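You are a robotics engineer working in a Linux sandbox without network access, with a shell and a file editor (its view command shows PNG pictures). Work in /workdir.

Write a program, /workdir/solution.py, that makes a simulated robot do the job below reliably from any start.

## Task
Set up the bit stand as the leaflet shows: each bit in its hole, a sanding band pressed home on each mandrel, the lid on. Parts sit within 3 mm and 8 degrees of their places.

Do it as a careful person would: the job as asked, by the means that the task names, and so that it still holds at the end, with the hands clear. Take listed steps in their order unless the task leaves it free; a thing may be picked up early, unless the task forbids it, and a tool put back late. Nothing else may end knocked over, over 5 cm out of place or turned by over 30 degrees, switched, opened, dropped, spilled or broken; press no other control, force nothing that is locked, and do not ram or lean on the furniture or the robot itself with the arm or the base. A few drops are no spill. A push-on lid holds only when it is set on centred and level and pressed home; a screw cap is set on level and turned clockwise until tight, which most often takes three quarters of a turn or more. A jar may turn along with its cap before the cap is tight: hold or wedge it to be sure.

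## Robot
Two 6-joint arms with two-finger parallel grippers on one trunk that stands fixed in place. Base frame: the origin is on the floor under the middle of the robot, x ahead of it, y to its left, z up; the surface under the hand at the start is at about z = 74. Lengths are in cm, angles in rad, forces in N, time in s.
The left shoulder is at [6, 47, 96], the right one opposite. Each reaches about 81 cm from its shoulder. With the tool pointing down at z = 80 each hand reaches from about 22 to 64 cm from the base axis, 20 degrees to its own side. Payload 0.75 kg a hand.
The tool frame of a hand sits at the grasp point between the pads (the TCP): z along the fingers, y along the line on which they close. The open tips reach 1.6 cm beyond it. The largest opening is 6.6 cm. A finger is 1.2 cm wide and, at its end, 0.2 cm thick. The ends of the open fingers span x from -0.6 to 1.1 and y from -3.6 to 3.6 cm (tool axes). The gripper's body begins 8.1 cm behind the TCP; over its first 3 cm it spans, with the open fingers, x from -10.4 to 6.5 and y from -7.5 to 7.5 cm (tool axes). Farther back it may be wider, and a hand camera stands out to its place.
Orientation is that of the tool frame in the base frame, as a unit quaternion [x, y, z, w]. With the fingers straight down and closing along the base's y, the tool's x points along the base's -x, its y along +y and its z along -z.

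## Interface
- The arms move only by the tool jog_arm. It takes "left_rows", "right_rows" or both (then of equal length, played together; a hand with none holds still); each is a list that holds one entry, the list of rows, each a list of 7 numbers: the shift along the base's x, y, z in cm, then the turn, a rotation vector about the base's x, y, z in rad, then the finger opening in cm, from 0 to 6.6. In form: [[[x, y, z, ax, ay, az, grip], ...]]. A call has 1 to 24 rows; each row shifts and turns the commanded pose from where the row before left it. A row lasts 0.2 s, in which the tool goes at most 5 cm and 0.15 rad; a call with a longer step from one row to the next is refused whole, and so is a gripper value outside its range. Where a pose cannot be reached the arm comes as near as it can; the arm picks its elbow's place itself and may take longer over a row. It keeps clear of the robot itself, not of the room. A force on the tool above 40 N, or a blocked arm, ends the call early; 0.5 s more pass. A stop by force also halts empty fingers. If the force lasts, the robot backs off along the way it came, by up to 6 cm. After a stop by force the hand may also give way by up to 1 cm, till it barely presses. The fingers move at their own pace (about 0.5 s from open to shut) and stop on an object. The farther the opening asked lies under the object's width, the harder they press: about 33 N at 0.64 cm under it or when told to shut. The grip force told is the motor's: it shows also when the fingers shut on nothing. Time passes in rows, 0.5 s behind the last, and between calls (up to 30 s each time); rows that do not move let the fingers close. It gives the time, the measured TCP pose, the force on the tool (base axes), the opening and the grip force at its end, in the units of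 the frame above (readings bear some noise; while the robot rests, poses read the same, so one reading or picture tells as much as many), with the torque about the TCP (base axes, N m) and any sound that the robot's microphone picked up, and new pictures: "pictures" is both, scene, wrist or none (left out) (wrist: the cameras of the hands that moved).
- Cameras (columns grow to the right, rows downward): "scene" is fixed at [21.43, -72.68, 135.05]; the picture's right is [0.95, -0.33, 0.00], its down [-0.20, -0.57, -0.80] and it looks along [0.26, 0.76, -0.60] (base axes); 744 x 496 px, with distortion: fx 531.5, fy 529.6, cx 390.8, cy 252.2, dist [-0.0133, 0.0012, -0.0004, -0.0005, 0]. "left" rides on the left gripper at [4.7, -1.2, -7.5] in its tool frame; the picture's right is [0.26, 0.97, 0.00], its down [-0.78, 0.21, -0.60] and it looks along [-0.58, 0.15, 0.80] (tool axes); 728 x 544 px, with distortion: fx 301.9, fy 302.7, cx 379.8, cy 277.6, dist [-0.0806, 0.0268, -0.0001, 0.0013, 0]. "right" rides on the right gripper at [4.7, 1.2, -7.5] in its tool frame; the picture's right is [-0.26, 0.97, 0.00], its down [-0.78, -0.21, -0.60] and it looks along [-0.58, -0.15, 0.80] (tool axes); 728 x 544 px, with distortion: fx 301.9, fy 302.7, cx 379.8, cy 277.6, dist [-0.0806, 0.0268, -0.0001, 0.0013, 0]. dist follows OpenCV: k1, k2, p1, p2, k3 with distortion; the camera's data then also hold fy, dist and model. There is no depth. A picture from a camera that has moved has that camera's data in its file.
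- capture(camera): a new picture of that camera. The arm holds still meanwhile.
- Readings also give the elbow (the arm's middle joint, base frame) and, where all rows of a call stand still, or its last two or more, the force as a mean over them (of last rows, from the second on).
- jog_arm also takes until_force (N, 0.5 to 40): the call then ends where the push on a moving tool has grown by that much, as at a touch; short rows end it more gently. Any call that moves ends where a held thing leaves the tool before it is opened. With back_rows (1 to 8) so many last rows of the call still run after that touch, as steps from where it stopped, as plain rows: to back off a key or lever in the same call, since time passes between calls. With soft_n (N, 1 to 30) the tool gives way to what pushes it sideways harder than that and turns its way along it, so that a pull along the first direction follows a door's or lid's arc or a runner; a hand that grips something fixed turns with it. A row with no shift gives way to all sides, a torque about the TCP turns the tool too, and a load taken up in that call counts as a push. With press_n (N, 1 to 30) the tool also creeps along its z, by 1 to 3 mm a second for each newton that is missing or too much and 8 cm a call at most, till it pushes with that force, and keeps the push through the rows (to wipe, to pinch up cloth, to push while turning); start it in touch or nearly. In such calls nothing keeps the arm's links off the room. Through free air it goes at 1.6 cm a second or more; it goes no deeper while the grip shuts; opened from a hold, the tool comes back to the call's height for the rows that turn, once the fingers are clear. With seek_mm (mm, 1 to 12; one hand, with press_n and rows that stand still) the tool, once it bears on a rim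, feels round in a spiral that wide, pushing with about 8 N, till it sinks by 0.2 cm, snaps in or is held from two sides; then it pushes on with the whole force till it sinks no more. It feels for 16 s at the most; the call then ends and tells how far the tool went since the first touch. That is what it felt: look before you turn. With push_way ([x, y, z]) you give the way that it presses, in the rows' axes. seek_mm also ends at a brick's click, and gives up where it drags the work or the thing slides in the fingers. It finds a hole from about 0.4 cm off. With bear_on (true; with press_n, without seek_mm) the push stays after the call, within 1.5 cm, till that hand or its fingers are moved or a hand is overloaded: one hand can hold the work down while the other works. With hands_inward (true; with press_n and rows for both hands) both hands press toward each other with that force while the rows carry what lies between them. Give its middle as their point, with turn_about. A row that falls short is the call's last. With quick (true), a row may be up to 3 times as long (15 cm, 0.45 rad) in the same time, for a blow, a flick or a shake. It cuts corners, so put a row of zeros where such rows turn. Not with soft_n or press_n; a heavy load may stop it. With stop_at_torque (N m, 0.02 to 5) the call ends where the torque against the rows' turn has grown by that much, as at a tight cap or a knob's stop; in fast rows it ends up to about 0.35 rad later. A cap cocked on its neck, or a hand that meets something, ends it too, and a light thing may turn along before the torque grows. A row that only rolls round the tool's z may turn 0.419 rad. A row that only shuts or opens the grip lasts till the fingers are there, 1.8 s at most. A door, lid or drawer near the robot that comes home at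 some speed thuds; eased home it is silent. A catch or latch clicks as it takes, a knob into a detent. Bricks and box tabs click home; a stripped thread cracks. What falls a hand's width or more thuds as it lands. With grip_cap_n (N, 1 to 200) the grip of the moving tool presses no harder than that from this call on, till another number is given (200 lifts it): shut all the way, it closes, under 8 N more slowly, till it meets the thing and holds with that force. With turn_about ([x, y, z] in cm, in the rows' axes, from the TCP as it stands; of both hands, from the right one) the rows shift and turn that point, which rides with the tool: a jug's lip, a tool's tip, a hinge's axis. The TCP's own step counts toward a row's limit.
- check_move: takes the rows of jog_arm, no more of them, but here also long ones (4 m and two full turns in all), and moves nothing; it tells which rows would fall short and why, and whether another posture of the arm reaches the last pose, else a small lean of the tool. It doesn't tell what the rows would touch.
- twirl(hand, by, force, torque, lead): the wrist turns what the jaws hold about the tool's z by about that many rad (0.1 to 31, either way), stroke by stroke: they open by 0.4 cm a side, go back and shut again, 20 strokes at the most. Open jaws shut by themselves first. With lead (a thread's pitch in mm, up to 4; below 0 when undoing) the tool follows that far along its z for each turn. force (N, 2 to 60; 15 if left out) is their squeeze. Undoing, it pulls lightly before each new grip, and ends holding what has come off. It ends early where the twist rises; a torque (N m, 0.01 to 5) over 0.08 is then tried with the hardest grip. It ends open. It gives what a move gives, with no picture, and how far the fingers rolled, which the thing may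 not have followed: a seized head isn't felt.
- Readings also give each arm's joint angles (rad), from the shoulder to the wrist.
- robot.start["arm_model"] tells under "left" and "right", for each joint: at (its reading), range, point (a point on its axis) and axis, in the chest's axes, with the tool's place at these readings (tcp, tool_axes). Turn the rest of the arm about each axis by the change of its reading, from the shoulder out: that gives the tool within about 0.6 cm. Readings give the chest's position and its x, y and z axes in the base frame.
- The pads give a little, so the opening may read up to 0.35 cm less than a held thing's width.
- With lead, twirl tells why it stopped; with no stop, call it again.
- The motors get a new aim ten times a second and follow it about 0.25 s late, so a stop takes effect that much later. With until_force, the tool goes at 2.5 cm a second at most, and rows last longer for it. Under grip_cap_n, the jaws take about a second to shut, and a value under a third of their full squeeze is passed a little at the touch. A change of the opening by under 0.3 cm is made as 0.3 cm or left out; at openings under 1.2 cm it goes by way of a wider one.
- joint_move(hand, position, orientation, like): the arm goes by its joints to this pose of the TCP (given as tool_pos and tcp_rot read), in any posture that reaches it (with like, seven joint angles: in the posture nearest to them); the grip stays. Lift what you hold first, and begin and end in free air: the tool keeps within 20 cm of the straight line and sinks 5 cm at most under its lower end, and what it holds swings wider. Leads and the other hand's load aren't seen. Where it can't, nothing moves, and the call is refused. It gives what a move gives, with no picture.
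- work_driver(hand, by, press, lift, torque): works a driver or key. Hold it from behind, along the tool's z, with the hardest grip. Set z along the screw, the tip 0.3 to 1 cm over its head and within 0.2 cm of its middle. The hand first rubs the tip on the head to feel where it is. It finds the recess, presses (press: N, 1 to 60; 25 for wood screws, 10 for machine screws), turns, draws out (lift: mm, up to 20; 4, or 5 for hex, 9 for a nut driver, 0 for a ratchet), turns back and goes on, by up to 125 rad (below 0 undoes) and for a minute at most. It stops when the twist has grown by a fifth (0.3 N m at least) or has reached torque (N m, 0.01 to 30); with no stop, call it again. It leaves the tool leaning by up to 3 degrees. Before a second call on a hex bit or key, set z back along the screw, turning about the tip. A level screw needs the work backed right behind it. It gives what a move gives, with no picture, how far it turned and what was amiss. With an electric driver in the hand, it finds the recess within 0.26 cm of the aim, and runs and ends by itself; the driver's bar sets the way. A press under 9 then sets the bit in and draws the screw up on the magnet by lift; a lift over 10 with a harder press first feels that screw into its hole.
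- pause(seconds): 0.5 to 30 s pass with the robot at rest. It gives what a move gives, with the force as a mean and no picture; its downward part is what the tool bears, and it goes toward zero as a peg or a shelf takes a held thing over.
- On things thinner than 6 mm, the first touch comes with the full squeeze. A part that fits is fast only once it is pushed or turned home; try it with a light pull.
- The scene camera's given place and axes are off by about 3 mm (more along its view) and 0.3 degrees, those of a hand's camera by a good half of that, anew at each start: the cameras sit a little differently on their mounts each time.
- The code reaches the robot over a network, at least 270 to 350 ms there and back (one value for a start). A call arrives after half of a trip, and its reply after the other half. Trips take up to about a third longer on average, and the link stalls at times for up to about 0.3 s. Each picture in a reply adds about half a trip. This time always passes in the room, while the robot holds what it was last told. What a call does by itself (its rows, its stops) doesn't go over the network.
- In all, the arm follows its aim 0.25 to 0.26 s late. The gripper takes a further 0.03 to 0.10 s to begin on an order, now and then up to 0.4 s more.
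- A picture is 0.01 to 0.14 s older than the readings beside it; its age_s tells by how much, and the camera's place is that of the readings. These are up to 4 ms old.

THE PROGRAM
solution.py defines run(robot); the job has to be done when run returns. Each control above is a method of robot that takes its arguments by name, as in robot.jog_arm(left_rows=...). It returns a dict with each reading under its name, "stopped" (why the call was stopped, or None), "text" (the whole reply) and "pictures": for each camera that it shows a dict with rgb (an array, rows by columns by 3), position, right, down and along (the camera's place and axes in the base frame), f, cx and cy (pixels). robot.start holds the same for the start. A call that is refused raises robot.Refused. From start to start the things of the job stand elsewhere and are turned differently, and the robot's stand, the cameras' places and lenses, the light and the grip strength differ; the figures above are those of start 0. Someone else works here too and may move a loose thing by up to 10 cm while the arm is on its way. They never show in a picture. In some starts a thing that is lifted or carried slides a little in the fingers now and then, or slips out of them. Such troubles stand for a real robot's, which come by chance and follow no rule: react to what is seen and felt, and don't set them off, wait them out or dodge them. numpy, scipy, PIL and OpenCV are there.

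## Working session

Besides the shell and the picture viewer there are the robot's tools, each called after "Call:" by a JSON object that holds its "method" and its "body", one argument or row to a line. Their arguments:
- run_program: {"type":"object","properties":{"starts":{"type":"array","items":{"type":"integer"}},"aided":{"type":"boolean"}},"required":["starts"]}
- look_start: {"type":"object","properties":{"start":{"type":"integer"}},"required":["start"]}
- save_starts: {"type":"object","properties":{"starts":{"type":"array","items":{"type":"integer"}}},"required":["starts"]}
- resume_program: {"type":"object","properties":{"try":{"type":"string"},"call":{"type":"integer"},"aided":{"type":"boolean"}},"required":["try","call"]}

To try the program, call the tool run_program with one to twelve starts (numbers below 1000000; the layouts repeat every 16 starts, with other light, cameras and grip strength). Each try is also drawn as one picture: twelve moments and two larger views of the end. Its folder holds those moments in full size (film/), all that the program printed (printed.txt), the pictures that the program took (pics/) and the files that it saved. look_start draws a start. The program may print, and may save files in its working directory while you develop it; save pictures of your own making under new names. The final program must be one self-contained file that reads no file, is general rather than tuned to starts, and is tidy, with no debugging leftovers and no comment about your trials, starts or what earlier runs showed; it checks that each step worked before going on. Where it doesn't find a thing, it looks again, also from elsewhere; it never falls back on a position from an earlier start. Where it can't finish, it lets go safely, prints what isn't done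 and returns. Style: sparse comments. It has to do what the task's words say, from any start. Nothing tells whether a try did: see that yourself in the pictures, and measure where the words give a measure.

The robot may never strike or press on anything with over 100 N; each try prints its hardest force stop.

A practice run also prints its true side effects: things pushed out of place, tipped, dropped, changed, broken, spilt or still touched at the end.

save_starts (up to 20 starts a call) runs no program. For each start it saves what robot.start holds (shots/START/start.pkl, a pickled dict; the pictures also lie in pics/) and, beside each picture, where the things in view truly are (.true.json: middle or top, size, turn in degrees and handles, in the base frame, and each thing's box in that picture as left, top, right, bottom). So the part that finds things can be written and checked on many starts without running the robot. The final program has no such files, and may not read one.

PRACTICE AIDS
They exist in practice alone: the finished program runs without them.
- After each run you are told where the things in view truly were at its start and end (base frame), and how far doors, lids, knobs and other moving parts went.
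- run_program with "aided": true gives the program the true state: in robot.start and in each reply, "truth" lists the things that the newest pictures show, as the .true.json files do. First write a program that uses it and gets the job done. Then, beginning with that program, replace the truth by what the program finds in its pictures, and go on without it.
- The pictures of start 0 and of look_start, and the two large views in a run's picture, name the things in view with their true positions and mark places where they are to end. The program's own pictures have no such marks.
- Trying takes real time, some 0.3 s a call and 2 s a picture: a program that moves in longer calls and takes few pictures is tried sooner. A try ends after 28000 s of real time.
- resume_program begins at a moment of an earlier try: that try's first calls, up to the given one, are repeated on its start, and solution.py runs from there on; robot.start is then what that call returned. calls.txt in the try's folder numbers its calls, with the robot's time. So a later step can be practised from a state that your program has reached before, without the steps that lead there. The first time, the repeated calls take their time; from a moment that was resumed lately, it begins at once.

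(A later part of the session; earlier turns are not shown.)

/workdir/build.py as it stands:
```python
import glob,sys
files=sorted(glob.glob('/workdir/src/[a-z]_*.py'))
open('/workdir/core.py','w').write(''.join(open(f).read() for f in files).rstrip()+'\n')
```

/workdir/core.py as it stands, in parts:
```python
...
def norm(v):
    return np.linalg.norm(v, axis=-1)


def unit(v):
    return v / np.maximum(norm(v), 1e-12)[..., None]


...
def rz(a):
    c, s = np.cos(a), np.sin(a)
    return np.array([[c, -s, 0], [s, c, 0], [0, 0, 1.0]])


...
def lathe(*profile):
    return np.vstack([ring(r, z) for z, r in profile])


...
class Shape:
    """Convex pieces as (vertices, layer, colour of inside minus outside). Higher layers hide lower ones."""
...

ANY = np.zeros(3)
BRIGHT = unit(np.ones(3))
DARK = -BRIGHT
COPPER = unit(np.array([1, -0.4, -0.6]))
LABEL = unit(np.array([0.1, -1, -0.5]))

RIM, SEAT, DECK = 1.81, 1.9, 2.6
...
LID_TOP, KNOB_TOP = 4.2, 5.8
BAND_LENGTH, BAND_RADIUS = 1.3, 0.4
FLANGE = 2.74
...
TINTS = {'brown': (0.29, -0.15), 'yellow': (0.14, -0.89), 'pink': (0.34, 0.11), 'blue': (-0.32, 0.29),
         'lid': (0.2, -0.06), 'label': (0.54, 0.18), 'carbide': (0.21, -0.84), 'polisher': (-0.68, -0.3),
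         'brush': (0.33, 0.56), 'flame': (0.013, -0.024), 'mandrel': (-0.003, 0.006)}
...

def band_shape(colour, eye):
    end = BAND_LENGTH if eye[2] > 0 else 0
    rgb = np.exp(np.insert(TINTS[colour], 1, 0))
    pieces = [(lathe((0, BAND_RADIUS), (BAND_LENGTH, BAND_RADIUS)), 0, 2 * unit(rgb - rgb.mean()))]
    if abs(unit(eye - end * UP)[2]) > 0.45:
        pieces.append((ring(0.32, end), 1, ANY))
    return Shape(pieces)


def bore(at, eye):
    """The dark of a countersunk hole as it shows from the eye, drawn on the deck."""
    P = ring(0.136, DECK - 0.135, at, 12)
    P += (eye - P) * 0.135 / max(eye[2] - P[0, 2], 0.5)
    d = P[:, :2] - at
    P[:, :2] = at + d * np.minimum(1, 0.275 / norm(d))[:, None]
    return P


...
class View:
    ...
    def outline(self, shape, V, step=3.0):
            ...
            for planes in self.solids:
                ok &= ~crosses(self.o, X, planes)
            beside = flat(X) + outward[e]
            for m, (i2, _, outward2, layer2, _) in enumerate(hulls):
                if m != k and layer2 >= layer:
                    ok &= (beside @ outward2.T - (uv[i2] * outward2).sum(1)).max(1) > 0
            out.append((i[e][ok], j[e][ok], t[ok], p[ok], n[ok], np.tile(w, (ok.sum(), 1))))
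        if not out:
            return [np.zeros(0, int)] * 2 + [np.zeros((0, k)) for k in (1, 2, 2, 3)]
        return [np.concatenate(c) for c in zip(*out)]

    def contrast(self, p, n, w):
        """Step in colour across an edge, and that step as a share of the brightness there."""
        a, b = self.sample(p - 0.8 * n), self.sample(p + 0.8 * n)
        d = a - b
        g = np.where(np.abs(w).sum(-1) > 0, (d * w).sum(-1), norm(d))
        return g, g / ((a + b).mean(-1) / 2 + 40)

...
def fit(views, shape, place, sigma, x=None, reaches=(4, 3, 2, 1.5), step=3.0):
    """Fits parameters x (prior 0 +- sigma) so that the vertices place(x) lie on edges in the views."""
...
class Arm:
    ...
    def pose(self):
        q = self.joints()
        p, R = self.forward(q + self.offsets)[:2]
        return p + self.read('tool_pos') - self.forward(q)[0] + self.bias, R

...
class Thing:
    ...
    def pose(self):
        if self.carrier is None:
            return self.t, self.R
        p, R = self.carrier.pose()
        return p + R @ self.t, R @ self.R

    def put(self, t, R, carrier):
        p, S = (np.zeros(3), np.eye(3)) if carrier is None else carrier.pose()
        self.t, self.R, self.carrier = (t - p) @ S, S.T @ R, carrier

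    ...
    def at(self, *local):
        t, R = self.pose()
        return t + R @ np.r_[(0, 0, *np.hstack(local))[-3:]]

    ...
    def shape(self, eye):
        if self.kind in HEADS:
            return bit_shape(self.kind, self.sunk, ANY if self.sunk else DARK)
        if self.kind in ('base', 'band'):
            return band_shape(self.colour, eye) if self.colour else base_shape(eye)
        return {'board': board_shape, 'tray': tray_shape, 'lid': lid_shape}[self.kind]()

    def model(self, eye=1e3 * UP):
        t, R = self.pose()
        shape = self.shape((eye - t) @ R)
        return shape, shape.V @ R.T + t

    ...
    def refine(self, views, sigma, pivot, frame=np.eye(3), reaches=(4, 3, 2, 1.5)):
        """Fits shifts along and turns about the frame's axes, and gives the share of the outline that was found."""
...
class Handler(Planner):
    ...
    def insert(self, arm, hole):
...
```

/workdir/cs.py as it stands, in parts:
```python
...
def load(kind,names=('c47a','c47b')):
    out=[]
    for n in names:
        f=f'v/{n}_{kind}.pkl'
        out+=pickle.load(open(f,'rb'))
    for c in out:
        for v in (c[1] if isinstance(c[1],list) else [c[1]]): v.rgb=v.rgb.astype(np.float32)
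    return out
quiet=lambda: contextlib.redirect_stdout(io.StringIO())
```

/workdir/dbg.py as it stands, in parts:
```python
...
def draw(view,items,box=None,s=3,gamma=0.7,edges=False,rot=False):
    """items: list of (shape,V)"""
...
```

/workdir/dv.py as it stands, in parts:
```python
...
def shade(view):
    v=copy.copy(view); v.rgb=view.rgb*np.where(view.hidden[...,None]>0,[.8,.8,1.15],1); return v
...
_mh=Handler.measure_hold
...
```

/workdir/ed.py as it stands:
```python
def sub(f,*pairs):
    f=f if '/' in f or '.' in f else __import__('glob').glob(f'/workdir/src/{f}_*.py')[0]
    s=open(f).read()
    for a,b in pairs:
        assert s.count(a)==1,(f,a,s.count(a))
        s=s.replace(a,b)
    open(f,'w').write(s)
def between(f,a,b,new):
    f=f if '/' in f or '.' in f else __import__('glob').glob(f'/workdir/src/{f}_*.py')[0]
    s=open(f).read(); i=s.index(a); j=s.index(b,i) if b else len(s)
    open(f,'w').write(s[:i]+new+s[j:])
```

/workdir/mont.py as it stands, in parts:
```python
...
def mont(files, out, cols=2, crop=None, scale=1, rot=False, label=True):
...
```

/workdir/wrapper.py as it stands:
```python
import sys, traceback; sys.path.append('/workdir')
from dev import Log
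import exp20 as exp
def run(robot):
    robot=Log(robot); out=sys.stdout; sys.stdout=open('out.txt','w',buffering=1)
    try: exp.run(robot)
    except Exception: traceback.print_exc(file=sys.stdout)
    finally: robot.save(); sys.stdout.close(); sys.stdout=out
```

```bash
cd /workdir && cp solution.py wrapper.py; cat dv.py exp20.py cs.py rr.py dump.py ed.py sm.sh dev.py t56.py
```

```text
"""dev helpers: tracing of core"""
import core, dbg, cv2, numpy as np, time, pickle
from core import *
np.set_printoptions(precision=2,suppress=True,linewidth=200)
class D: n=0; T={}; truth=[]; views=[]; S=None; pics=True
def save(im,name):
    D.n+=1
    if D.pics: cv2.imwrite(f'd{D.n:03d}_{name}.jpg',im,[cv2.IMWRITE_JPEG_QUALITY,90])
def wrapm(cls,name,after):
    f=getattr(cls,name)
    def g(*a,**k):
        r=f(*a,**k); after(r,*a,**k); return r
    setattr(cls,name,g)
def upd(r,link,**k):
    t=link.reply.get('truth')
    if t and k.get('pictures'):
        D.truth=t
        for x in t: D.T[x['name']]=x
wrapm(Link,'jog',upd)
def near(p,r=3): return [(t['name'],t['centre'],t['tilt'],t['yaw']) for t in D.truth if np.linalg.norm(np.array(t['centre'][:2])-p[:2])<r and t['size'][0]<2]
def shade(view):
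    v=copy.copy(view); v.rgb=view.rgb*np.where(view.hidden[...,None]>0,[.8,.8,1.15],1); return v
def refined(r,thing,views,*a,**k):
    arm=thing.carrier if isinstance(thing.carrier,Arm) else None
    if arm and not k.get('final'): return
    print('   refine',thing,'%.2f'%r,'axis',thing.axis(),'t',thing.t, ('R',thing.R[:,2],'w',arm.width(),'true',[x[1:3] for x in near(thing.at(LENGTH[thing.kind]/2),.8) if x[1][2]>thing.at(0)[2]+.3]) if arm else '','#%d'%(D.n+1))
    box=int(np.clip(LENGTH.get(thing.kind,4)*20,40,80)) if thing.kind!='lid' else 280
    save(np.hstack([dbg.draw(shade(v),[thing.model(v.o)],box,200/box,rot=True) for v in views]),str(thing).replace(' ','_'))
wrapm(Thing,'refine',refined)
_mh=Handler.measure_hold
def mh(arm,views):
    th=arm.held; vs=[copy.copy(v) for v in views]
    for v in vs: v.arm=None; v.__dict__.pop('tints',None); v.rgb=v.rgb.astype(np.float16)
    if D.cases: pickle.dump((vs,th.kind,th.colour,th.t,th.R,arm.pose(),D.truth),open(f'hold{D.n+1}.pkl','wb'))
    r=_mh(arm,views); refined(r,th,views,final=True); return r
Handler.measure_hold=staticmethod(mh); D.cases=False
def keep(v,th):
    v=copy.copy(v); v.arm=None; pickle.dump((v,Thing(th.kind,*th.pose(),None,th.colour)),open(f'case{D.n+1}.pkl','wb'))
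def reg(r,S,view,thing,*a,**k):
    if not r: print(' NOT registered',view.arm.side,thing,'#%d'%(D.n+1)); keep(S.clear_of(view,thing),thing); save(dbg.draw(shade(view),[thing.model(view.o)],None,1,rot=True),'unreg')
    elif D.verbose: print('   reg',view.arm.side,thing,'bias',view.arm.bias*10)
D.verbose=False
_al=Scene.align
def al(view,thing,sigma):
    b=view.arm.bias; r=_al(view,thing,sigma); print('   align',thing,'%.2f'%r,(view.arm.bias-b)*10,'#%d'%(D.n+1))
    save(dbg.draw(shade(view),[thing.model(view.o)],50,4,rot=True),'align'); return r
Scene.align=staticmethod(al)
wrapm(Scene,'register',reg)
wrapm(Arm,'set_grip',lambda r,arm,o,**k:print('   grip',o,k,r,arm.read('grasp_force')))
def stopd(r,link,**k):
    if r: print('   STOP',r)
    if 'heard' in link.reply['text'] or 'sound' in link.reply['text']: print('   SOUND',[l for l in link.reply['text'].split('\n') if 'heard' in l or 'sound' in l])
wrapm(Link,'jog',stopd)
def pressed(r,link,**k):
    if 'until_force' in k: print('   until',r,link.reply['right_tool_pos'],link.reply['right_contact_force'])
    if 'press_n' in k:
        arm=D.S.left if 'left_rows' in k else D.S.right; q=link.reply
        print('   press',k['press_n'],arm.held and (arm.held.at(0)-D.S.base.at(0))[2].round(2),arm.point(TIP),arm.read('contact_force'),q.get(arm.side+'_mean force'),q.get('heard'),q['stopped'],'w',arm.width(),arm.read('grasp_force'))
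wrapm(Link,'jog',pressed)
def chosen(g,S,thing,*a): print('   chose',thing,g.arm.side,'staged' if g.staged else 'direct','tilt %.2f'%np.arccos(-g.R()[2,2]),'open',g.opening,'at',thing.at(0),'call',len(S.link.robot.log))
wrapm(Planner,'choose',chosen)

_sink=Arm.sink
def sink(arm,local,goal,*a,**k):
    n=len(arm.link.robot.log); r=_sink(arm,local,goal,*a,**k)
    print('   sink',r,(arm.point(local)-goal)*10,'push %.1f'%arm.push(),'calls',len(arm.link.robot.log)-n); return r
Arm.sink=sink

def resume(robot,run,name='state'):
    S,*rest=pickle.load(open(f'/workdir/runs/{run}/{name}.pkl','rb')); S.link.robot=robot; S.link.reply=robot.start; D.S=S; S.__class__=Job; S.link.heard=[]
    for s in S.calibration.sights: s.moved=getattr(s,'moved',False)
    for t in S.things: t.keyed=getattr(t,'keyed',t.kind!='band')
    for a in S.arms:
        if not hasattr(a,'slack'): a.slack=np.zeros(6)
    return (S,*rest)
def checkpoint(S,*rest,name='state.pkl',base=0):
    robot=S.link.robot; S.link.robot=None; pickle.dump((S,*rest,base+len(robot.log)-1),open(name,'wb')); S.link.robot=robot
def tr(name):
    t=[x for x in D.truth if name in x['name']]
    return [(x['centre'],x['tilt'],x['yaw']) for x in t]

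_lift=Arm.lift
def lift(arm,h,*a,**k):
    p=arm.point(TIP); r=_lift(arm,h,*a,**k); print('   lift %.1f'%h,(arm.point(TIP)-p)*10); return r
Arm.lift=lift
_press=Arm.press
def press(arm,local,force):
    n=len(arm.link.robot.log); r=_press(arm,local,force); L=arm.link.robot.log[n:]
    print('   pressed',bool(arm.link.heard),arm.side,'tilt %.2f'%np.arccos(-arm.pose()[1][2,2]),'over' if arm.pose()[1][2,0]>0 else 'under','free',arm.free,[round(l[2][arm.side+'_contact_force'][2]-arm.free) for l in L],'lat',L[max(len(L)-2,0)][2][arm.side+'_contact_force'][:2]); return r
Arm.press=press
def lidm(r,S,arm,*a):
    lid=arm.held; T=[x for x in D.truth if 'lid' in x['name']]; B=[x for x in D.truth if 'base' in x['name']]
    print('   lid %.2f'%r,'rel',(lid.at(2.9)-S.base.at(1.3)),'turn',rotvec(S.squaring(lid))*1e3,'true',T and B and (np.array(T[0]['centre'])-B[0]['centre'],T[0]['tilt'],T[0]['yaw']-B[0]['yaw']))
wrapm(Handler,'measure_lid',lidm)
_r=Thing.refine
def r2(th,views,*a,**k):
    r=_r(th,views,*a,**k)
    if th.kind=='lid': save(np.hstack([dbg.draw(v,[th.model(v.o)],None,1,gamma=1,rot=True) for v in views]),'lid')
    return r
Thing.refine=r2
_si=Sight.__init__
D.scores=[]
def si(s,view,thing,search,sigma):
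    _si(s,view,thing,search,sigma); D.scores.append((thing.kind,search,round(s.score,2),int(s.count)))
Sight.__init__=si
def shown(r,S,thing,views):
    print('   shown',thing,'%.2f'%r,'#%d'%D.n)
wrapm(Job,'shown',shown)
from dv import *
def run(robot):
    t0=time.time(); _do=Job.do
    def do(S,step):
        D.S=S; print('=====',step[0],'call',len(robot.log),'t %.0f'%S.link.reply['time_s'],'real %.0f cpu %.0f'%(time.time()-t0,time.process_time()))
        if not any(a.held for a in S.arms): checkpoint(S,name='s%02d.pkl'%PLAN.index(step))
        return _do(S,step)
    Job.do=do
    try: core.run(robot)
    finally:
        Job.do=_do
        print('   scores',' '.join('%s%d:%.2f'%(k[:2],s,c) for k,s,c,n in D.scores if c<0.5))
from dv import *
from mont import mont
import pickle,io,contextlib
D.pics=False
def load(kind,names=('c47a','c47b')):
    out=[]
    for n in names:
        f=f'v/{n}_{kind}.pkl'
        out+=pickle.load(open(f,'rb'))
    for c in out:
        for v in (c[1] if isinstance(c[1],list) else [c[1]]): v.rgb=v.rgb.astype(np.float32)
    return out
quiet=lambda: contextlib.redirect_stdout(io.StringIO())
"""replay helper: python rr.py run exp -> runs exp offline with hooks"""
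from replay import *
import dv, io, contextlib
from dv import *
def go(run,exp,quiet=True):
    m=importlib.import_module(exp)
    with contextlib.redirect_stdout(io.StringIO() if quiet else sys.stdout):
        replay(run,m.run)
from rr import *
import core
D.pics=False
cases={'lying':[],'hold':[],'shown':[],'align':[],'base':[]}
def slim(v):
    v=copy.copy(v); side=v.arm.side; v.arm=None; v.side=side; v.__dict__.pop('tints',None); v.rgb=v.rgb.astype(np.float16); return v
def free(th):
    t=copy.copy(th); t.put(*th.pose(),None); return t
run=None
_r=Thing.refine
def r(th,views,sigma,*a,**k):
    if th.kind=='band' and list(sigma)==[0.15, 0.15, 0.01, 0, 0, 0.1]: cases['lying'].append((run,slim(views[0]),free(th),views[0].arm.pose(),near(th.at(.65),1.5)))
    return _r(th,views,sigma,*a,**k)
Thing.refine=r
_m=Handler.measure_hold
def m(arm,views):
    th=arm.held; cases['hold'].append((run,[slim(v) for v in views],free(th),arm.pose(),near(th.at(LENGTH[th.kind]/2),1.5))); return _m(arm,views)
Handler.measure_hold=staticmethod(m)
_s=Job.shown
def s(S,th,views):
    cases['shown'].append((run,[slim(S.clear_of(v,th)) for v in views],free(th),near(th.at(LENGTH[th.kind]/2),1.0))); return _s(S,th,views)
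Job.shown=s
_g=Sight.__init__
def g(s,view,th,search,sigma):
    _g(s,view,th,search,sigma)
    if th.kind=='base' and s.score<.5 and s.count>0: cases['base'].append((run,slim(view),free(th),search,sigma,s.score))
Sight.__init__=g
for run in sys.argv[2:]:
    go(run,'exp20'); print(run,{k:len(v) for k,v in cases.items()})
pickle.dump(cases,open('/workdir/v/'+sys.argv[1]+'.pkl','wb'))
def sub(f,*pairs):
    f=f if '/' in f or '.' in f else __import__('glob').glob(f'/workdir/src/{f}_*.py')[0]
    s=open(f).read()
    for a,b in pairs:
        assert s.count(a)==1,(f,a,s.count(a))
        s=s.replace(a,b)
    open(f,'w').write(s)
def between(f,a,b,new):
    f=f if '/' in f or '.' in f else __import__('glob').glob(f'/workdir/src/{f}_*.py')[0]
    s=open(f).read(); i=s.index(a); j=s.index(b,i) if b else len(s)
    open(f,'w').write(s[:i]+new+s[j:])
for r in runs/$1*; do echo "## $r"; grep -vE "^   (refine|lift|sink|grip|chose|SOUND|align|shown|lid|pressed True|scores)|^=====" $r/out.txt | sed 's/array//g; s/np.float64//g; s/  */ /g' | cut -c1-${2:-170} | tail -${3:-25}; grep "=====" $r/out.txt | tail -1; done
import numpy as np, pickle
from kin import *
class Log:
    def __init__(s,robot): s.r=robot; s.log=[('start',{},robot.start,None)]; s.start=robot.start; s.Refused=robot.Refused; s.tag=None
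    def __getattr__(s,n):
        def f(**kw):
            r=getattr(s.r,n)(**kw); s.log.append((n,kw,r,s.tag)); return r
        return f
    def save(s): pickle.dump(s.log,open('log.pkl','wb'))
class Arm:
    def __init__(s,robot,h):
        s.robot=robot; s.h=h; s.k=Kin(h,robot.start['chest position']); s.r=robot.start
        s.p=np.array(s.r[h+'_tool_pos']); s.R=Rot.from_quat(s.r[h+'_tcp_rot']).as_matrix(); s.grip=6.6
        s.qc=s.k.ik(s.p,s.R)
    def q(s): return np.delete(s.r[s.h+'_joint angles'],2)
    def path(s,qs,tag=None,**kw):
        rows=[]
        for q in qs:
            p,R=s.k.fk(q); rows.append([*map(float,p-s.p),*map(float,Rot.from_matrix(R@s.R.T).as_rotvec()),s.grip]); s.p,s.R=p,R
        s.qc=np.array(qs[-1]); s.robot.tag=(s.h,s.qc.copy(),tag)
        while rows:
            k=dict(kw) if len(rows)<=24 else {}
            s.r=s.robot.jog_arm(**{s.h+'_rows':[rows[:24]]},**k); rows=rows[24:]
            if s.r['stopped']: print('STOP',s.r['stopped'])
        return s.r
    def goq(s,q,n=None,**kw):
        p,R=s.k.fk(q)
        n=n or int(max(np.linalg.norm(p-s.p)/2.5,np.linalg.norm(Rot.from_matrix(R@s.R.T).as_rotvec())/0.1,np.abs(q-s.qc).max()/0.1))+1
        return s.path([s.qc+(q-s.qc)*(i+1)/n for i in range(n)],**kw)
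    def go(s,p,R,**kw): return s.goq(s.k.ik(np.array(p,float),R),**kw)
from cs import *
ims=[];sc=[]
for k,(run,v,th,(p,R),T) in enumerate(load('lying')):
    t0=th.at(.65)
    with quiet(): s=th.refine([v],[0.15, 0.15, 0.01, 0, 0, 0.1],.65,reaches=(8,6,4,3,2,1.5))
    sc.append(s)
    if s<.5:
        im=dbg.draw(v,[th.model(v.o)],35,3.4,rot=True,gamma=.55); cv2.putText(im,'%d %s %.2f'%(k,run[-1],s),(3,14),0,.5,(0,255,255)); ims.append(im)
print(np.round(sc,2))
mont(ims[:32],'v/a.png',8)
```

```bash
cd /workdir && cat dbg.py mont.py replay.py; ls runs | tail -30; df -h . | tail -1; awk '/===== brown/{f=1} f' runs/047_start2/out.txt | sed 's/array//g; s/np.float64//g; s/  */ /g' | cut -c1-170 | head -90
```

```text
import cv2, numpy as np
def draw(view,items,box=None,s=3,gamma=0.7,edges=False,rot=False):
    """items: list of (shape,V)"""
    h,w=view.hidden.shape
    P=[view.outline(sh,V,3.0) for sh,V in items]
    if box is None: box=(0,0,w,h)
    elif np.isscalar(box):
        c=np.mean([view.pix(V).mean(0) for sh,V in items],0); c=np.rint(np.clip(c,-999,1999)); box=[int(v) for v in (c[0]-box,c[1]-box,c[0]+box,c[1]+box)]
    x0,y0,x1,y1=box
    M=np.array([[s,0,-x0*s+(s-1)/2],[0,s,-y0*s+(s-1)/2]],float)
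    im=cv2.warpAffine((255*np.clip(view.rgb/255,0,1)**gamma).astype(np.uint8)[:,:,::-1],M,(int((x1-x0)*s),int((y1-y0)*s)),flags=cv2.INTER_CUBIC)
    for i,j,t,p,n,wv in P:
        if not len(p): continue
        sh,c=view.edges(p,n,wv,2)
        for q,a,b,nn in zip(p,sh,c,n):
            cv2.circle(im,tuple(np.rint((M@[*q,1])*8).astype(int).tolist()),7,(0,255,0) if b>0.3 and abs(a)<0.8 else (0,0,255),-1,cv2.LINE_AA,3)
    return im[::-1,::-1].copy() if rot else im
import cv2, numpy as np, sys
def mont(files, out, cols=2, crop=None, scale=1, rot=False, label=True):
    ims=[]
    for f in files:
        im=cv2.imread(f) if isinstance(f,str) else f
        if crop: im=im[crop[1]:crop[3],crop[0]:crop[2]]
        if rot: im=im[::-1,::-1]
        im=cv2.resize(im,None,fx=scale,fy=scale,interpolation=cv2.INTER_CUBIC if scale>=1 else cv2.INTER_AREA)
        if label and isinstance(f,str): cv2.putText(im,f.split('/')[-1][:-4],(3,14),0,0.45,(0,255,255),1)
        ims.append(im)
    h=max(i.shape[0] for i in ims); w=max(i.shape[1] for i in ims)
    rows=(len(ims)+cols-1)//cols
    M=np.zeros((rows*h,cols*w,3),np.uint8)
    for k,im in enumerate(ims):
        M[k//cols*h:k//cols*h+im.shape[0],k%cols*w:k%cols*w+im.shape[1]]=im
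    cv2.imwrite(out,M)
import sys,os,pickle,importlib,traceback,glob
sys.path.append('/workdir')
from dev import Log
class End(Exception): pass
class Replay:
    Refused=type('Refused',(Exception,),{})
    def __init__(s,run):
        s.L=pickle.load(open(sorted(glob.glob(f'/workdir/runs/*{run}*'))[-1]+'/log.pkl','rb')); s.start=s.L[0][2]; s.k=0
    def __getattr__(s,n):
        def f(**kw):
            s.k+=1
            if s.k>=len(s.L): raise End('log ends')
            if set(kw)!=set(s.L[s.k][1]): raise End(f'diverged at {s.k}: {set(kw)} vs {set(s.L[s.k][1])}')
            return s.L[s.k][2]
        return f
def replay(run,fn):
    r=Log(Replay(run)); os.makedirs('/workdir/runs/zz_replay',exist_ok=True); os.chdir('/workdir/runs/zz_replay')
    for f in glob.glob('*'): os.remove(f)
    try: fn(r)
    except End as e: print(e)
    finally: os.chdir('/workdir')
if __name__=='__main__': replay(sys.argv[1],importlib.import_module(sys.argv[2]).run)
040_start13
041_start13
042_start0
042_start1
042_start2
042_start3
043_start0
043_start10
043_start2
044_start0
044_start10
044_start2
045_start0
045_start10
045_start2
045_start5
046_start5
047_start2
047_start4
047_start5
047_start6
047_start7
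047_start8
zz_replay
/dev/vda        252G  7.0G   75G   9% /
===== brown call 850 t 1283 real 561 cpu 33
 refine brown band 0.75 axis [ 0.79 0.62 -0. ] t [ 38.93 -13.72 74.39] #56
 refine brown band 0.50 axis [ 0. -0. 1.] t [ 39.51 -13.32 74. ] #57
 chose brown band right staged tilt 0.24 open 1.9 at [ 38.93 -13.72 74.39] call 854
 refine brown band 0.77 axis [ 0.78 0.62 -0. ] t [ 38.93 -13.8 74.39] #58
 refine brown band 0.36 axis [-0. 0. 1.] t [ 39.39 -13.38 74. ] #59
 align brown band 0.87 [-1.24 -0.68 2.44] #60
 refine brown band 0.88 axis [ 0.78 0.62 -0. ] t [ 38.93 -13.8 74.39] #61
 sink True [ 0.49 0.85 -1.52] push 0.9 calls 14
 refine brown band 0.57 axis [ 0.79 0.62 -0. ] t [ 38.97 -13.74 74.39] #62
 sink False [-0.42 -0.59 12.51] push 4.2 calls 3
 refine brown band 0.59 axis [ 0.79 0.62 -0. ] t [ 38.87 -13.79 74.39] #63
 grip 0 {'grip_cap_n': 24} 0.73 24.8
 lift 2.5 [-4.11 0.89 18.97]
 sink False [-0.14 1. 9.19] push 7.7 calls 9
 grip 1.83 {} 1.82 0.0
 lift 3.0 [-1.64 -3.33 19.6 ]
 refine brown band 0.75 axis [ 0.52 0.86 -0. ] t [32.29 -5.2 74.39] #64
 refine brown band 0.61 axis [0. 0. 1.] t [32.65 -4.6 74. ] #65
 chose brown band left direct tilt 0.72 open 1.9 at [32.29 -5.2 74.39] call 891
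 refine brown band 0.36 axis [0.47 0.88 0. ] t [32.54 -4.92 74.38] #66
 refine brown band 0.22 axis [-0. 0. 1.] t [32.99 -4.02 73.99] #67
 align brown band 0.60 [1.53 4.12 5.06] #68
 refine brown band 0.59 axis [ 0.5 0.87 -0. ] t [32.52 -4.9 74.38] #69
 sink True [-0.46 0.47 0.32] push 1.7 calls 13
 refine brown band 0.47 axis [0.5 0.87 0. ] t [32.51 -5. 74.38] #70
 sink False [ 0.62 -0.48 11.74] push 4.1 calls 4
 refine brown band 0.46 axis [0.49 0.87 0. ] t [32.68 -4.69 74.38] #71
 lift 2.2 [-1.61 1.03 15.58]
 sink False [ 0.38 0.09 10.27] push 4.2 calls 8
 refine brown band 0.41 axis [0.53 0.85 0. ] t [32.67 -4.61 74.37] #72
 grip 0 {'grip_cap_n': 24} 0.73 23.2
 lift 2.5 [-2.68 4.36 13.05]
 refine brown band 0.57 axis [ 0.01 -0. 1. ] t [-0.04 -0.04 1.94] ('R', ([ 0.7 , 0.03, -0.71]), 'w', 0.73, 'true', [([56.9, 12.1, 82.1], 177)]) #73
 refine mandrel 0.84 axis [-0. 0.02 1. ] t [-5.09 1.71 1. ] #74
 sink True [ 0.08 -0.42 0.1 ] push -0.1 calls 7
 refine brown band 0.60 axis [0.01 0. 1. ] t [-0.04 -0.04 1.93] ('R', ([ 0.7 , 0.02, -0.72]), 'w', 0.73, 'true', [([57.6, 12.1, 80.8], 177)]) #75
 refine mandrel 0.69 axis [-0. 0.04 1. ] t [-5.08 1.71 1. ] #76
 sink True [ 0.08 -0.38 0.05] push 0.5 calls 12
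 sink True [-0.11 0.15 0. ] push -0.2 calls 7
 grip 1.83 {} 1.85 0.1
 lift 3.0 [-3.84 2.49 19.59]
 refine brown band 0.39 axis [0. 0.06 1. ] t [ 0. -0.01 2.74] #77
 refine brown band 0.63 axis [0. 0.06 1. ] t [-0. -0.01 2.74] #78
 shown brown band 0.63 #78
 align brown band 0.59 [-0.92 1.58 1.45] #79
 sink True [-0.27 0.41 0.04] push 0.6 calls 7
 align brown band 0.37 [-0.43 0.01 -0.21] #80
 sink False [ 1.98 -0.08 4.88] push 3.5 calls 8
 pressed False left tilt 1.17 under free 2.7 [4, 5, 5, 8, 8, 11, 12, 14, 16, 15, 23, 20, 14, 10, 5, 3] lat [-2.9, 2.8]
 lift 3.0 [-2.33 -1.14 20.46]
 chose brown band left staged tilt 0.76 open 2.0 at [57.63 12.72 79.04] call 999
 align brown band 0.50 [-0.77 2.77 -0.28] #81
 lift 1.0 [-1.35 2.04 2.95]
 sink True [-0.58 1.82 0.25] push 0.9 calls 16
 align brown band 0.32 [ 0.23 -0.38 0.18] #82
 sink True [-1.78 1.7 0.12] push 1.2 calls 3
 grip 0 {'grip_cap_n': 24} 0.73 25.9
 lift 2.5 [-2.21 1.02 16.02]
 sink False [ 1.27 -0.96 10.67] push 4.7 calls 9
 grip 1.83 {} 1.82 0.0
 lift 3.0 [-4. 2.3 21.73]
 refine brown band 0.67 axis [ 0.58 0.82 -0. ] t [40.3 10.79 74.39] #83
 refine brown band 0.23 axis [-0. 0. 1.] t [40.54 11.49 74. ] #84
 chose brown band left direct tilt 0.72 open 1.9 at [41.05 11.85 74.39] call 1044
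 refine brown band 0.41 axis [ 0.54 0.84 -0. ] t [40.24 10.54 74.37] #85
 refine brown band 0.37 axis [ 0. -0. 1.] t [40.44 10.87 73.99] #86
 align brown band 0.61 [-2.51 -4.22 4.68] #87
 refine brown band 0.60 axis [-0.56 -0.83 0. ] t [40.96 11.63 74.37] #88
 lift 1.0 [-0.72 -0.28 9.34]
 sink True [ 0.93 -1.35 -0.4 ] push -1.1 calls 17
 refine brown band 0.56 axis [-0.54 -0.84 0. ] t [41.02 11.9 74.38] #89
 sink False [ 0.98 -1.01 13.48] push 6.0 calls 5
 refine brown band 0.56 axis [-0.5 -0.87 0. ] t [40.83 11.56 74.37] #90
 lift 2.2 [-3.2 5.8 10.77]
 sink False [ 0.96 2.34 10.76] push 5.7 calls 4
 refine brown band 0.55 axis [-0.49 -0.87 0. ] t [40.69 11.52 74.37] #91
 lift 2.2 [-2.25 -1.11 16. ]
 sink False [-0.98 0.23 10.04] push 6.4 calls 6
 refine brown band 0.60 axis [-0.56 -0.83 0. ] t [40.77 11.47 74.37] #92
 grip 0 {'grip_cap_n': 24} 0.73 23.4
 lift 2.5 [ 0.58 -0.18 18.18]
 refine brown band 0.56 axis [ 0. -0.02 1. ] t [-0.05 -0.03 1.89] ('R', ([ 0.72, 0.02, -0.7 ]), 'w', 0.73, 'true', [([56.9, 12.1, 82.7], 3)]) #93
 refine mandrel 0.83 axis [-0.04 0.02 1. ] t [-5.1 1.73 1. ] #94
 sink True [ 0.23 0.13 -0.48] push 1.0 calls 9
 refine brown band 0.59 axis [ 0.04 -0.02 1. ] t [-0.08 -0.04 1.88] ('R', ([ 0.74, 0.02, -0.68]), 'w', 0.73, 'true', [([57.5, 12.1, 80.8], 4)]) #95
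 refine mandrel 0.81 axis [-0.04 0.02 1. ] t [-5.1 1.73 1. ] #96
 sink True [ 0.37 -0.04 -0. ] push 0.4 calls 17
 sink True [ 0.44 0.51 -0.36] push 2.8 calls 5
 grip 1.83 {} 1.82 0.1
```

```bash
cd /workdir && python build.py && python t56.py
```

```text
[0.87 0.57 0.58 0.59 0.48 0.47 0.42 0.59 0.55 0.56 0.56 0.58 0.76 0.79 0.75 0.52 0.33 0.23 0.31 0.27 0.31 0.59 0.46 0.42 0.4  0.58 0.35 0.55 0.38 0.86 0.59 0.22 0.1  0.85 0.83 0.69 0.7  0.71 0.64
 0.58 0.66 0.5  0.47 0.5  0.72 0.63 0.58 0.54 0.66 0.57 0.48 0.33 0.38 0.5  0.43 0.45 0.36 0.58 0.43 0.37 0.3  0.59 0.48 0.39 0.31]
```

View /workdir/v/a.png

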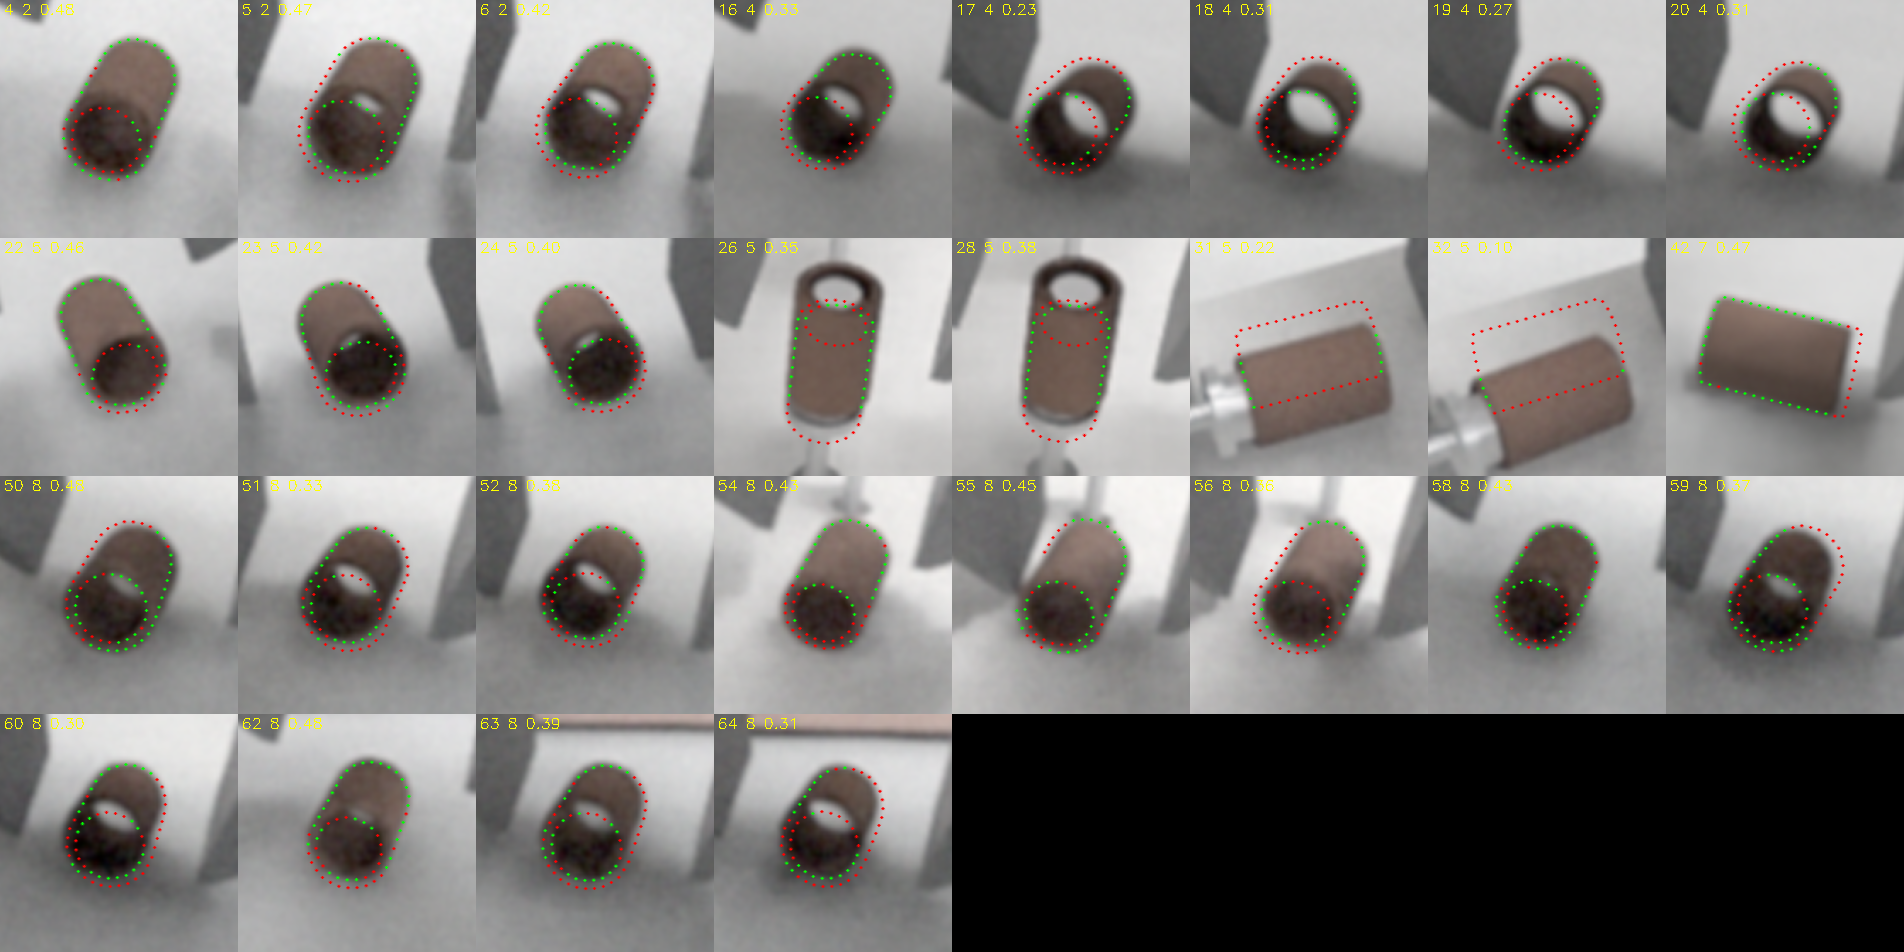

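```bash
cd /workdir && python - <<'E'
from ed import *
sub('b',("""ANY = np.zeros(3)
BRIGHT = unit(np.ones(3))
DARK = -BRIGHT
COPPER = unit(np.array([1, -0.4, -0.6]))
LABEL = unit(np.array([0.1, -1, -0.5]))
""","""def hue(*rgb):
    return np.r_[unit(np.array(rgb, float)), 0]


ANY = np.array([0, 0, 0, 1.0])
BRIGHT, DARK, COPPER, LABEL = hue(1, 1, 1), hue(-1, -1, -1), hue(1, -0.4, -0.6), hue(0.1, -1, -0.5)
"""),("2 * unit(rgb - rgb.mean()))]","2 * hue(*rgb - rgb.mean()))]"))
sub('c',("g = np.where(np.abs(w).sum(-1) > 0, (d * w).sum(-1), norm(d))","g = (d * w[..., :3]).sum(-1) + norm(d) * w[..., 3]"),("(1, 2, 2, 3)]","(1, 2, 2, 4)]"))
E
python build.py; cat > t58.py <<'E'
from cs import *
import core
C=load('lying')
def bs(kt,ka,R=0.4,L=1.3):
    def f(colour,eye):
        rgb=np.exp(np.insert(TINTS[colour],1,0))
        return Shape([(lathe((0.65-L/2,R),(0.65+L/2,R)),0,kt*hue(*rgb-rgb.mean())+ka*ANY)])
    return f
def lyfit(v,th,sd=.5,reaches=(8,6,4,3,2,1.5)):
    th=copy.copy(th); c=th.at(.65); shape,V=th.model(v.o); ray=unit(c-v.o)
    x,s,_,_=fit([v],shape,lambda x:(V-c)@rz(x[3]).T+c+[x[0],x[1],0]+x[2]*ray,[.15,.15,sd,.1],reaches=reaches,step=1.5)
    t,R=th.pose(); th.put(rz(x[3])@(t-c)+c+[x[0],x[1],0]+x[2]*ray,rz(x[3])@R,None)
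    return th,s,x,norm(c-v.o)
if __name__=='__main__':
  for kt,ka in ((2,0),(2,.3),(1.5,.5),(1,1)):
    core.band_shape=bs(kt,ka); out=[];ims=[]
    for k,(run,v,th,(p,R),T) in enumerate(C):
        t2,s,x,d=lyfit(v,th); out.append((s,d,*x))
        if s<.75 or k in (17,18,19,20,42,51,60):
            im=dbg.draw(v,[t2.model(v.o)],35,3,rot=True,gamma=.55); cv2.putText(im,'%d %.2f %.2f'%(k,s,x[2]),(3,14),0,.5,(0,255,255)); ims.append(im)
    out=np.array(out); ok=out[:,0]>.4
    print(kt,ka,'score',np.percentile(out[:,0],[10,25,50,75]),'depth near',np.percentile(out[ok&(out[:,1]<10.3),4],[10,50,90]),'far',np.percentile(out[ok&(out[:,1]>12),4],[10,50,90]))
    if ka==.5: mont(ims[:27],'v/a.png',9); print(out[:,1].round(1)); print(out[:,4])
E
python t58.py
```

```text
2 0 score [0.27 0.46 0.58 0.69] depth near [-0.13  0.36  0.69] far [-0.12  0.16  0.32]
2 0.3 score [0.7  0.88 0.97 0.99] depth near [-0.23  0.05  0.19] far [-0.96 -0.03  0.09]
1.5 0.5 score [0.71 0.85 0.97 1.  ] depth near [-0.25  0.03  0.16] far [-1.01 -0.07  0.06]
[14.4 10.7 10.1 13.1 10.1  9.6  9.6 12.6 10.1  9.7  9.4  9.6 13.4 10.6 10.2 12.9 10.6 10.1 10.  10.2 10.  12.9 10.7 10.2 10.2 14.2 11.2 14.3 11.3 14.1 10.8 10.8 10.4 14.4 11.  10.1 12.4 10.7 10.1
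 10.1 12.8 10.6  9.8 10.  12.9 10.2  9.8  9.9 13.3 10.7 10.2 10.3 10.2 13.5 10.8 10.5 10.2 13.4 10.7 10.2 10.3 12.7 10.6 10.2 10.2]
[-0.03 -0.15  0.15  0.06 -0.25  0.09  0.13 -0.22 -0.65 -0.27 -0.08 -0.06  0.11 -0.11 -0.05 -0.07 -0.44  0.11  0.18  0.23  0.2  -0.04 -0.25  0.03  0.03 -1.71 -0.65 -1.9  -0.89 -0.55 -1.53 -0.43 -0.7
  0.02 -0.03  0.09 -0.04 -0.31 -0.15 -0.14 -0.14 -0.25  0.06  0.03 -0.15 -0.43 -0.04  0.02 -0.22 -0.62 -0.14  0.15  0.1  -0.11 -0.54 -0.13 -0.02 -0.02 -0.32  0.13  0.11  0.06 -0.17  0.08  0.16]
1 1 score [0.68 0.79 0.96 1.  ] depth near [-0.26  0.04  0.18] far [-0.24 -0.06  0.04]
```

View /workdir/v/a.png

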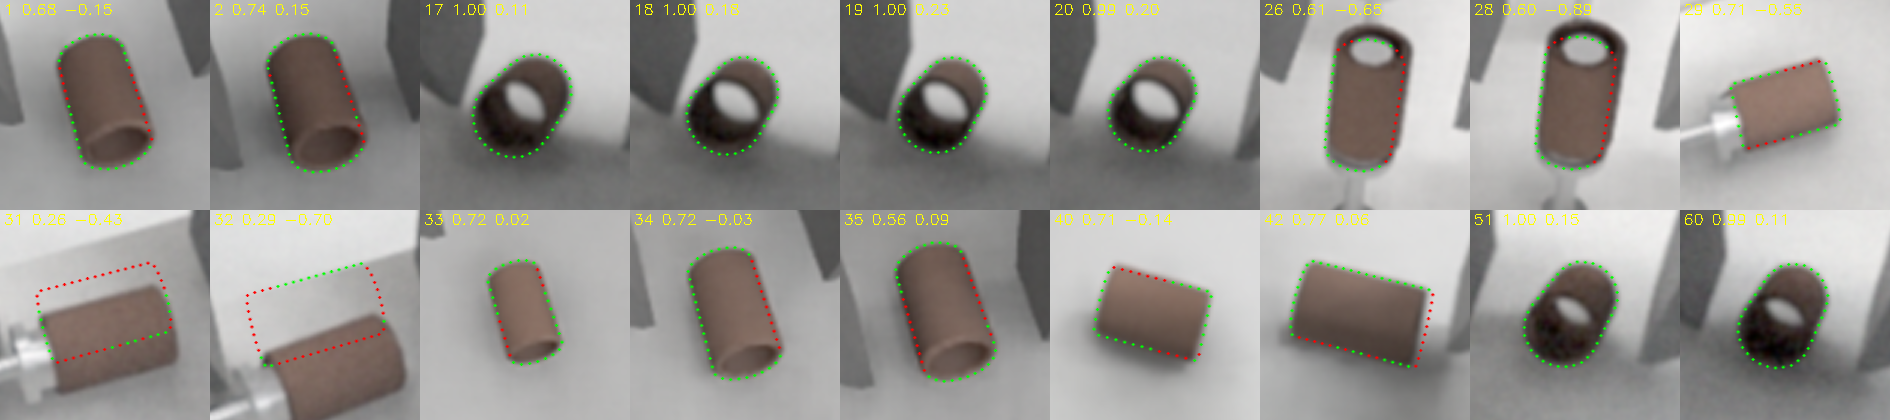

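```bash
cd /workdir && cat > t59.py <<'E'
from t58 import *
for R,L in ((.4,1.3),(.4,1.25),(.4,1.2),(.4,1.15),(.415,1.27),(.425,1.3)):
    core.band_shape=bs(1.5,.5,R,L); out=[]
    for k,(run,v,th,(p,Rr),T) in enumerate(C):
        if 25<=k<=32: continue
        t2,s,x,d=lyfit(v,th); out.append((s,d,*x))
    out=np.array(out)
    print(R,L,'score',out[:,0].mean().round(3),np.percentile(out[:,0],[0,10,25,50]),'depth near',np.percentile(out[(out[:,1]<10.3),4],[10,50,90]),'far',np.percentile(out[(out[:,1]>12),4],[10,50,90]))
E
python t59.py; python - <<'E'
import json,glob
for f in glob.glob('/workdir/shots/3/pics/*scene.true.json')[:1]:
    d=json.load(open(f)); d=d if isinstance(d,list) else d.get('things',d)
    for x in d: print(x['name'],x['size'])
E
```

```text
0.4 1.3 score 0.929 [0.56 0.76 0.9  0.98] depth near [-0.25  0.03  0.16] far [-0.2  -0.04  0.06]
0.4 1.25 score 0.987 [0.86 0.96 0.99 1.  ] depth near [-0.37 -0.11  0.08] far [-0.44 -0.31 -0.17]
0.4 1.2 score 0.996 [0.95 0.99 1.   1.  ] depth near [-0.47 -0.2   0.01] far [-0.68 -0.52 -0.4 ]
0.4 1.15 score 0.996 [0.93 0.99 1.   1.  ] depth near [-0.6  -0.3  -0.07] far [-0.94 -0.71 -0.62]
0.415 1.27 score 0.993 [0.92 0.98 0.99 1.  ] depth near [-0.07  0.2   0.42] far [-0.13  0.02  0.17]
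0.425 1.3 score 0.993 [0.92 0.98 0.99 1.  ] depth near [0.16 0.43 0.66] far [0.15 0.31 0.46]
bit stand base [16.0, 9.2, 2.6]
ceramic flame bit [0.6, 0.6, 4.2]
carbide barrel bit [0.7, 0.7, 4.1]
silicone polisher bit [0.9, 0.9, 4.3]
nylon brush bit [1.0, 1.0, 4.2]
band mandrel [0.8, 0.8, 4.0]
band mandrel [0.8, 0.8, 4.0]
band mandrel [0.8, 0.8, 4.0]
band mandrel [0.8, 0.8, 4.0]
bit stand lid [15.1, 8.3, 5.8]
brown sanding band [0.8, 0.8, 1.3]
yellow sanding band [0.8, 0.8, 1.3]
pink sanding band [0.8, 0.8, 1.3]
blue sanding band [0.8, 0.8, 1.3]
band board [19.0, 17.0, 1.2]
bit board [18.0, 11.0, 2.4]
```

```bash
cd /workdir && python - <<'E'
from ed import *
between('b','def band_shape','def bore',"""def band_shape(colour):
    rgb = np.exp(np.insert(TINTS[colour], 1, 0))
    return Shape([(lathe((0, BAND_RADIUS), (BAND_LENGTH, BAND_RADIUS)), 0, 1.5 * hue(*rgb - rgb.mean()) + 0.5 * ANY)])


""")
sub('b',("BAND_LENGTH, BAND_RADIUS = 1.3, 0.4","BAND_LENGTH, BAND_RADIUS = 1.26, 0.41"))
sub('e',("band_shape(self.colour, eye)","band_shape(self.colour)"))
E
python build.py; cat > t60.py <<'E'
from cs import *
import core,dv
C=[c for c in load('hold') if c[2].kind=='band']
class A:
    def __init__(s,P): s.P=P
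    def pose(s): return s.P
ims=[];o=[]
for k,(run,vs,th,P,T) in enumerate(C):
    a=A(P); th.put(*th.pose(),a); a.held=th
    with quiet(): s=dv._mh(a,vs); per=[copy.copy(th).refine([v],[0]*6,0,reaches=(1.5,)) for v in vs]
    o.append('%d:%s %.2f(%.2f %.2f)'%(k,run[-1],s,*per))
    if min(per)<.6 or k%6==0:
        im=np.hstack([dbg.draw(shade(v),[th.model(v.o)],b,105/b,rot=True,gamma=.6) for v,b in zip(vs,(45,28))]); cv2.putText(im,o[-1],(3,14),0,.5,(0,255,255)); ims.append(im)
print(' | '.join(o)); mont(ims[:16],'v/a.png',4)
E
python t60.py
```

```text
0:2 0.94(0.94 0.88) | 1:2 0.95(0.94 1.00) | 2:2 0.88(0.87 1.00) | 3:2 0.85(0.82 1.00) | 4:5 0.90(0.93 0.85) | 5:5 0.90(0.93 0.85) | 6:5 0.89(0.90 0.88) | 7:5 0.94(0.91 0.96) | 8:5 0.95(0.95 0.96) | 9:5 0.86(0.85 0.92) | 10:5 0.73(0.78 0.00) | 11:5 0.85(0.87 0.00) | 12:5 0.95(0.95 0.00) | 13:5 0.92(0.92 0.00) | 14:5 0.82(0.82 0.00) | 15:5 0.73(0.75 0.60) | 16:5 0.78(0.80 0.00) | 17:5 0.81(0.82 0.00) | 18:6 0.91(0.96 0.83) | 19:6 0.95(0.96 0.93) | 20:7 0.86(0.96 0.50) | 21:7 0.91(0.94 0.77) | 22:8 0.95(0.96 0.93) | 23:8 0.60(0.97 0.15) | 24:8 0.95(0.94 0.97) | 25:8 0.93(0.96 0.96) | 26:8 0.95(0.94 0.96) | 27:8 0.91(0.92 0.96) | 28:8 0.92(0.90 1.00) | 29:8 0.84(0.79 0.96) | 30:8 0.81(0.94 0.59) | 31:8 0.68(0.65 0.21) | 32:8 0.56(0.90 0.08) | 33:8 0.53(0.88 0.12)
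```

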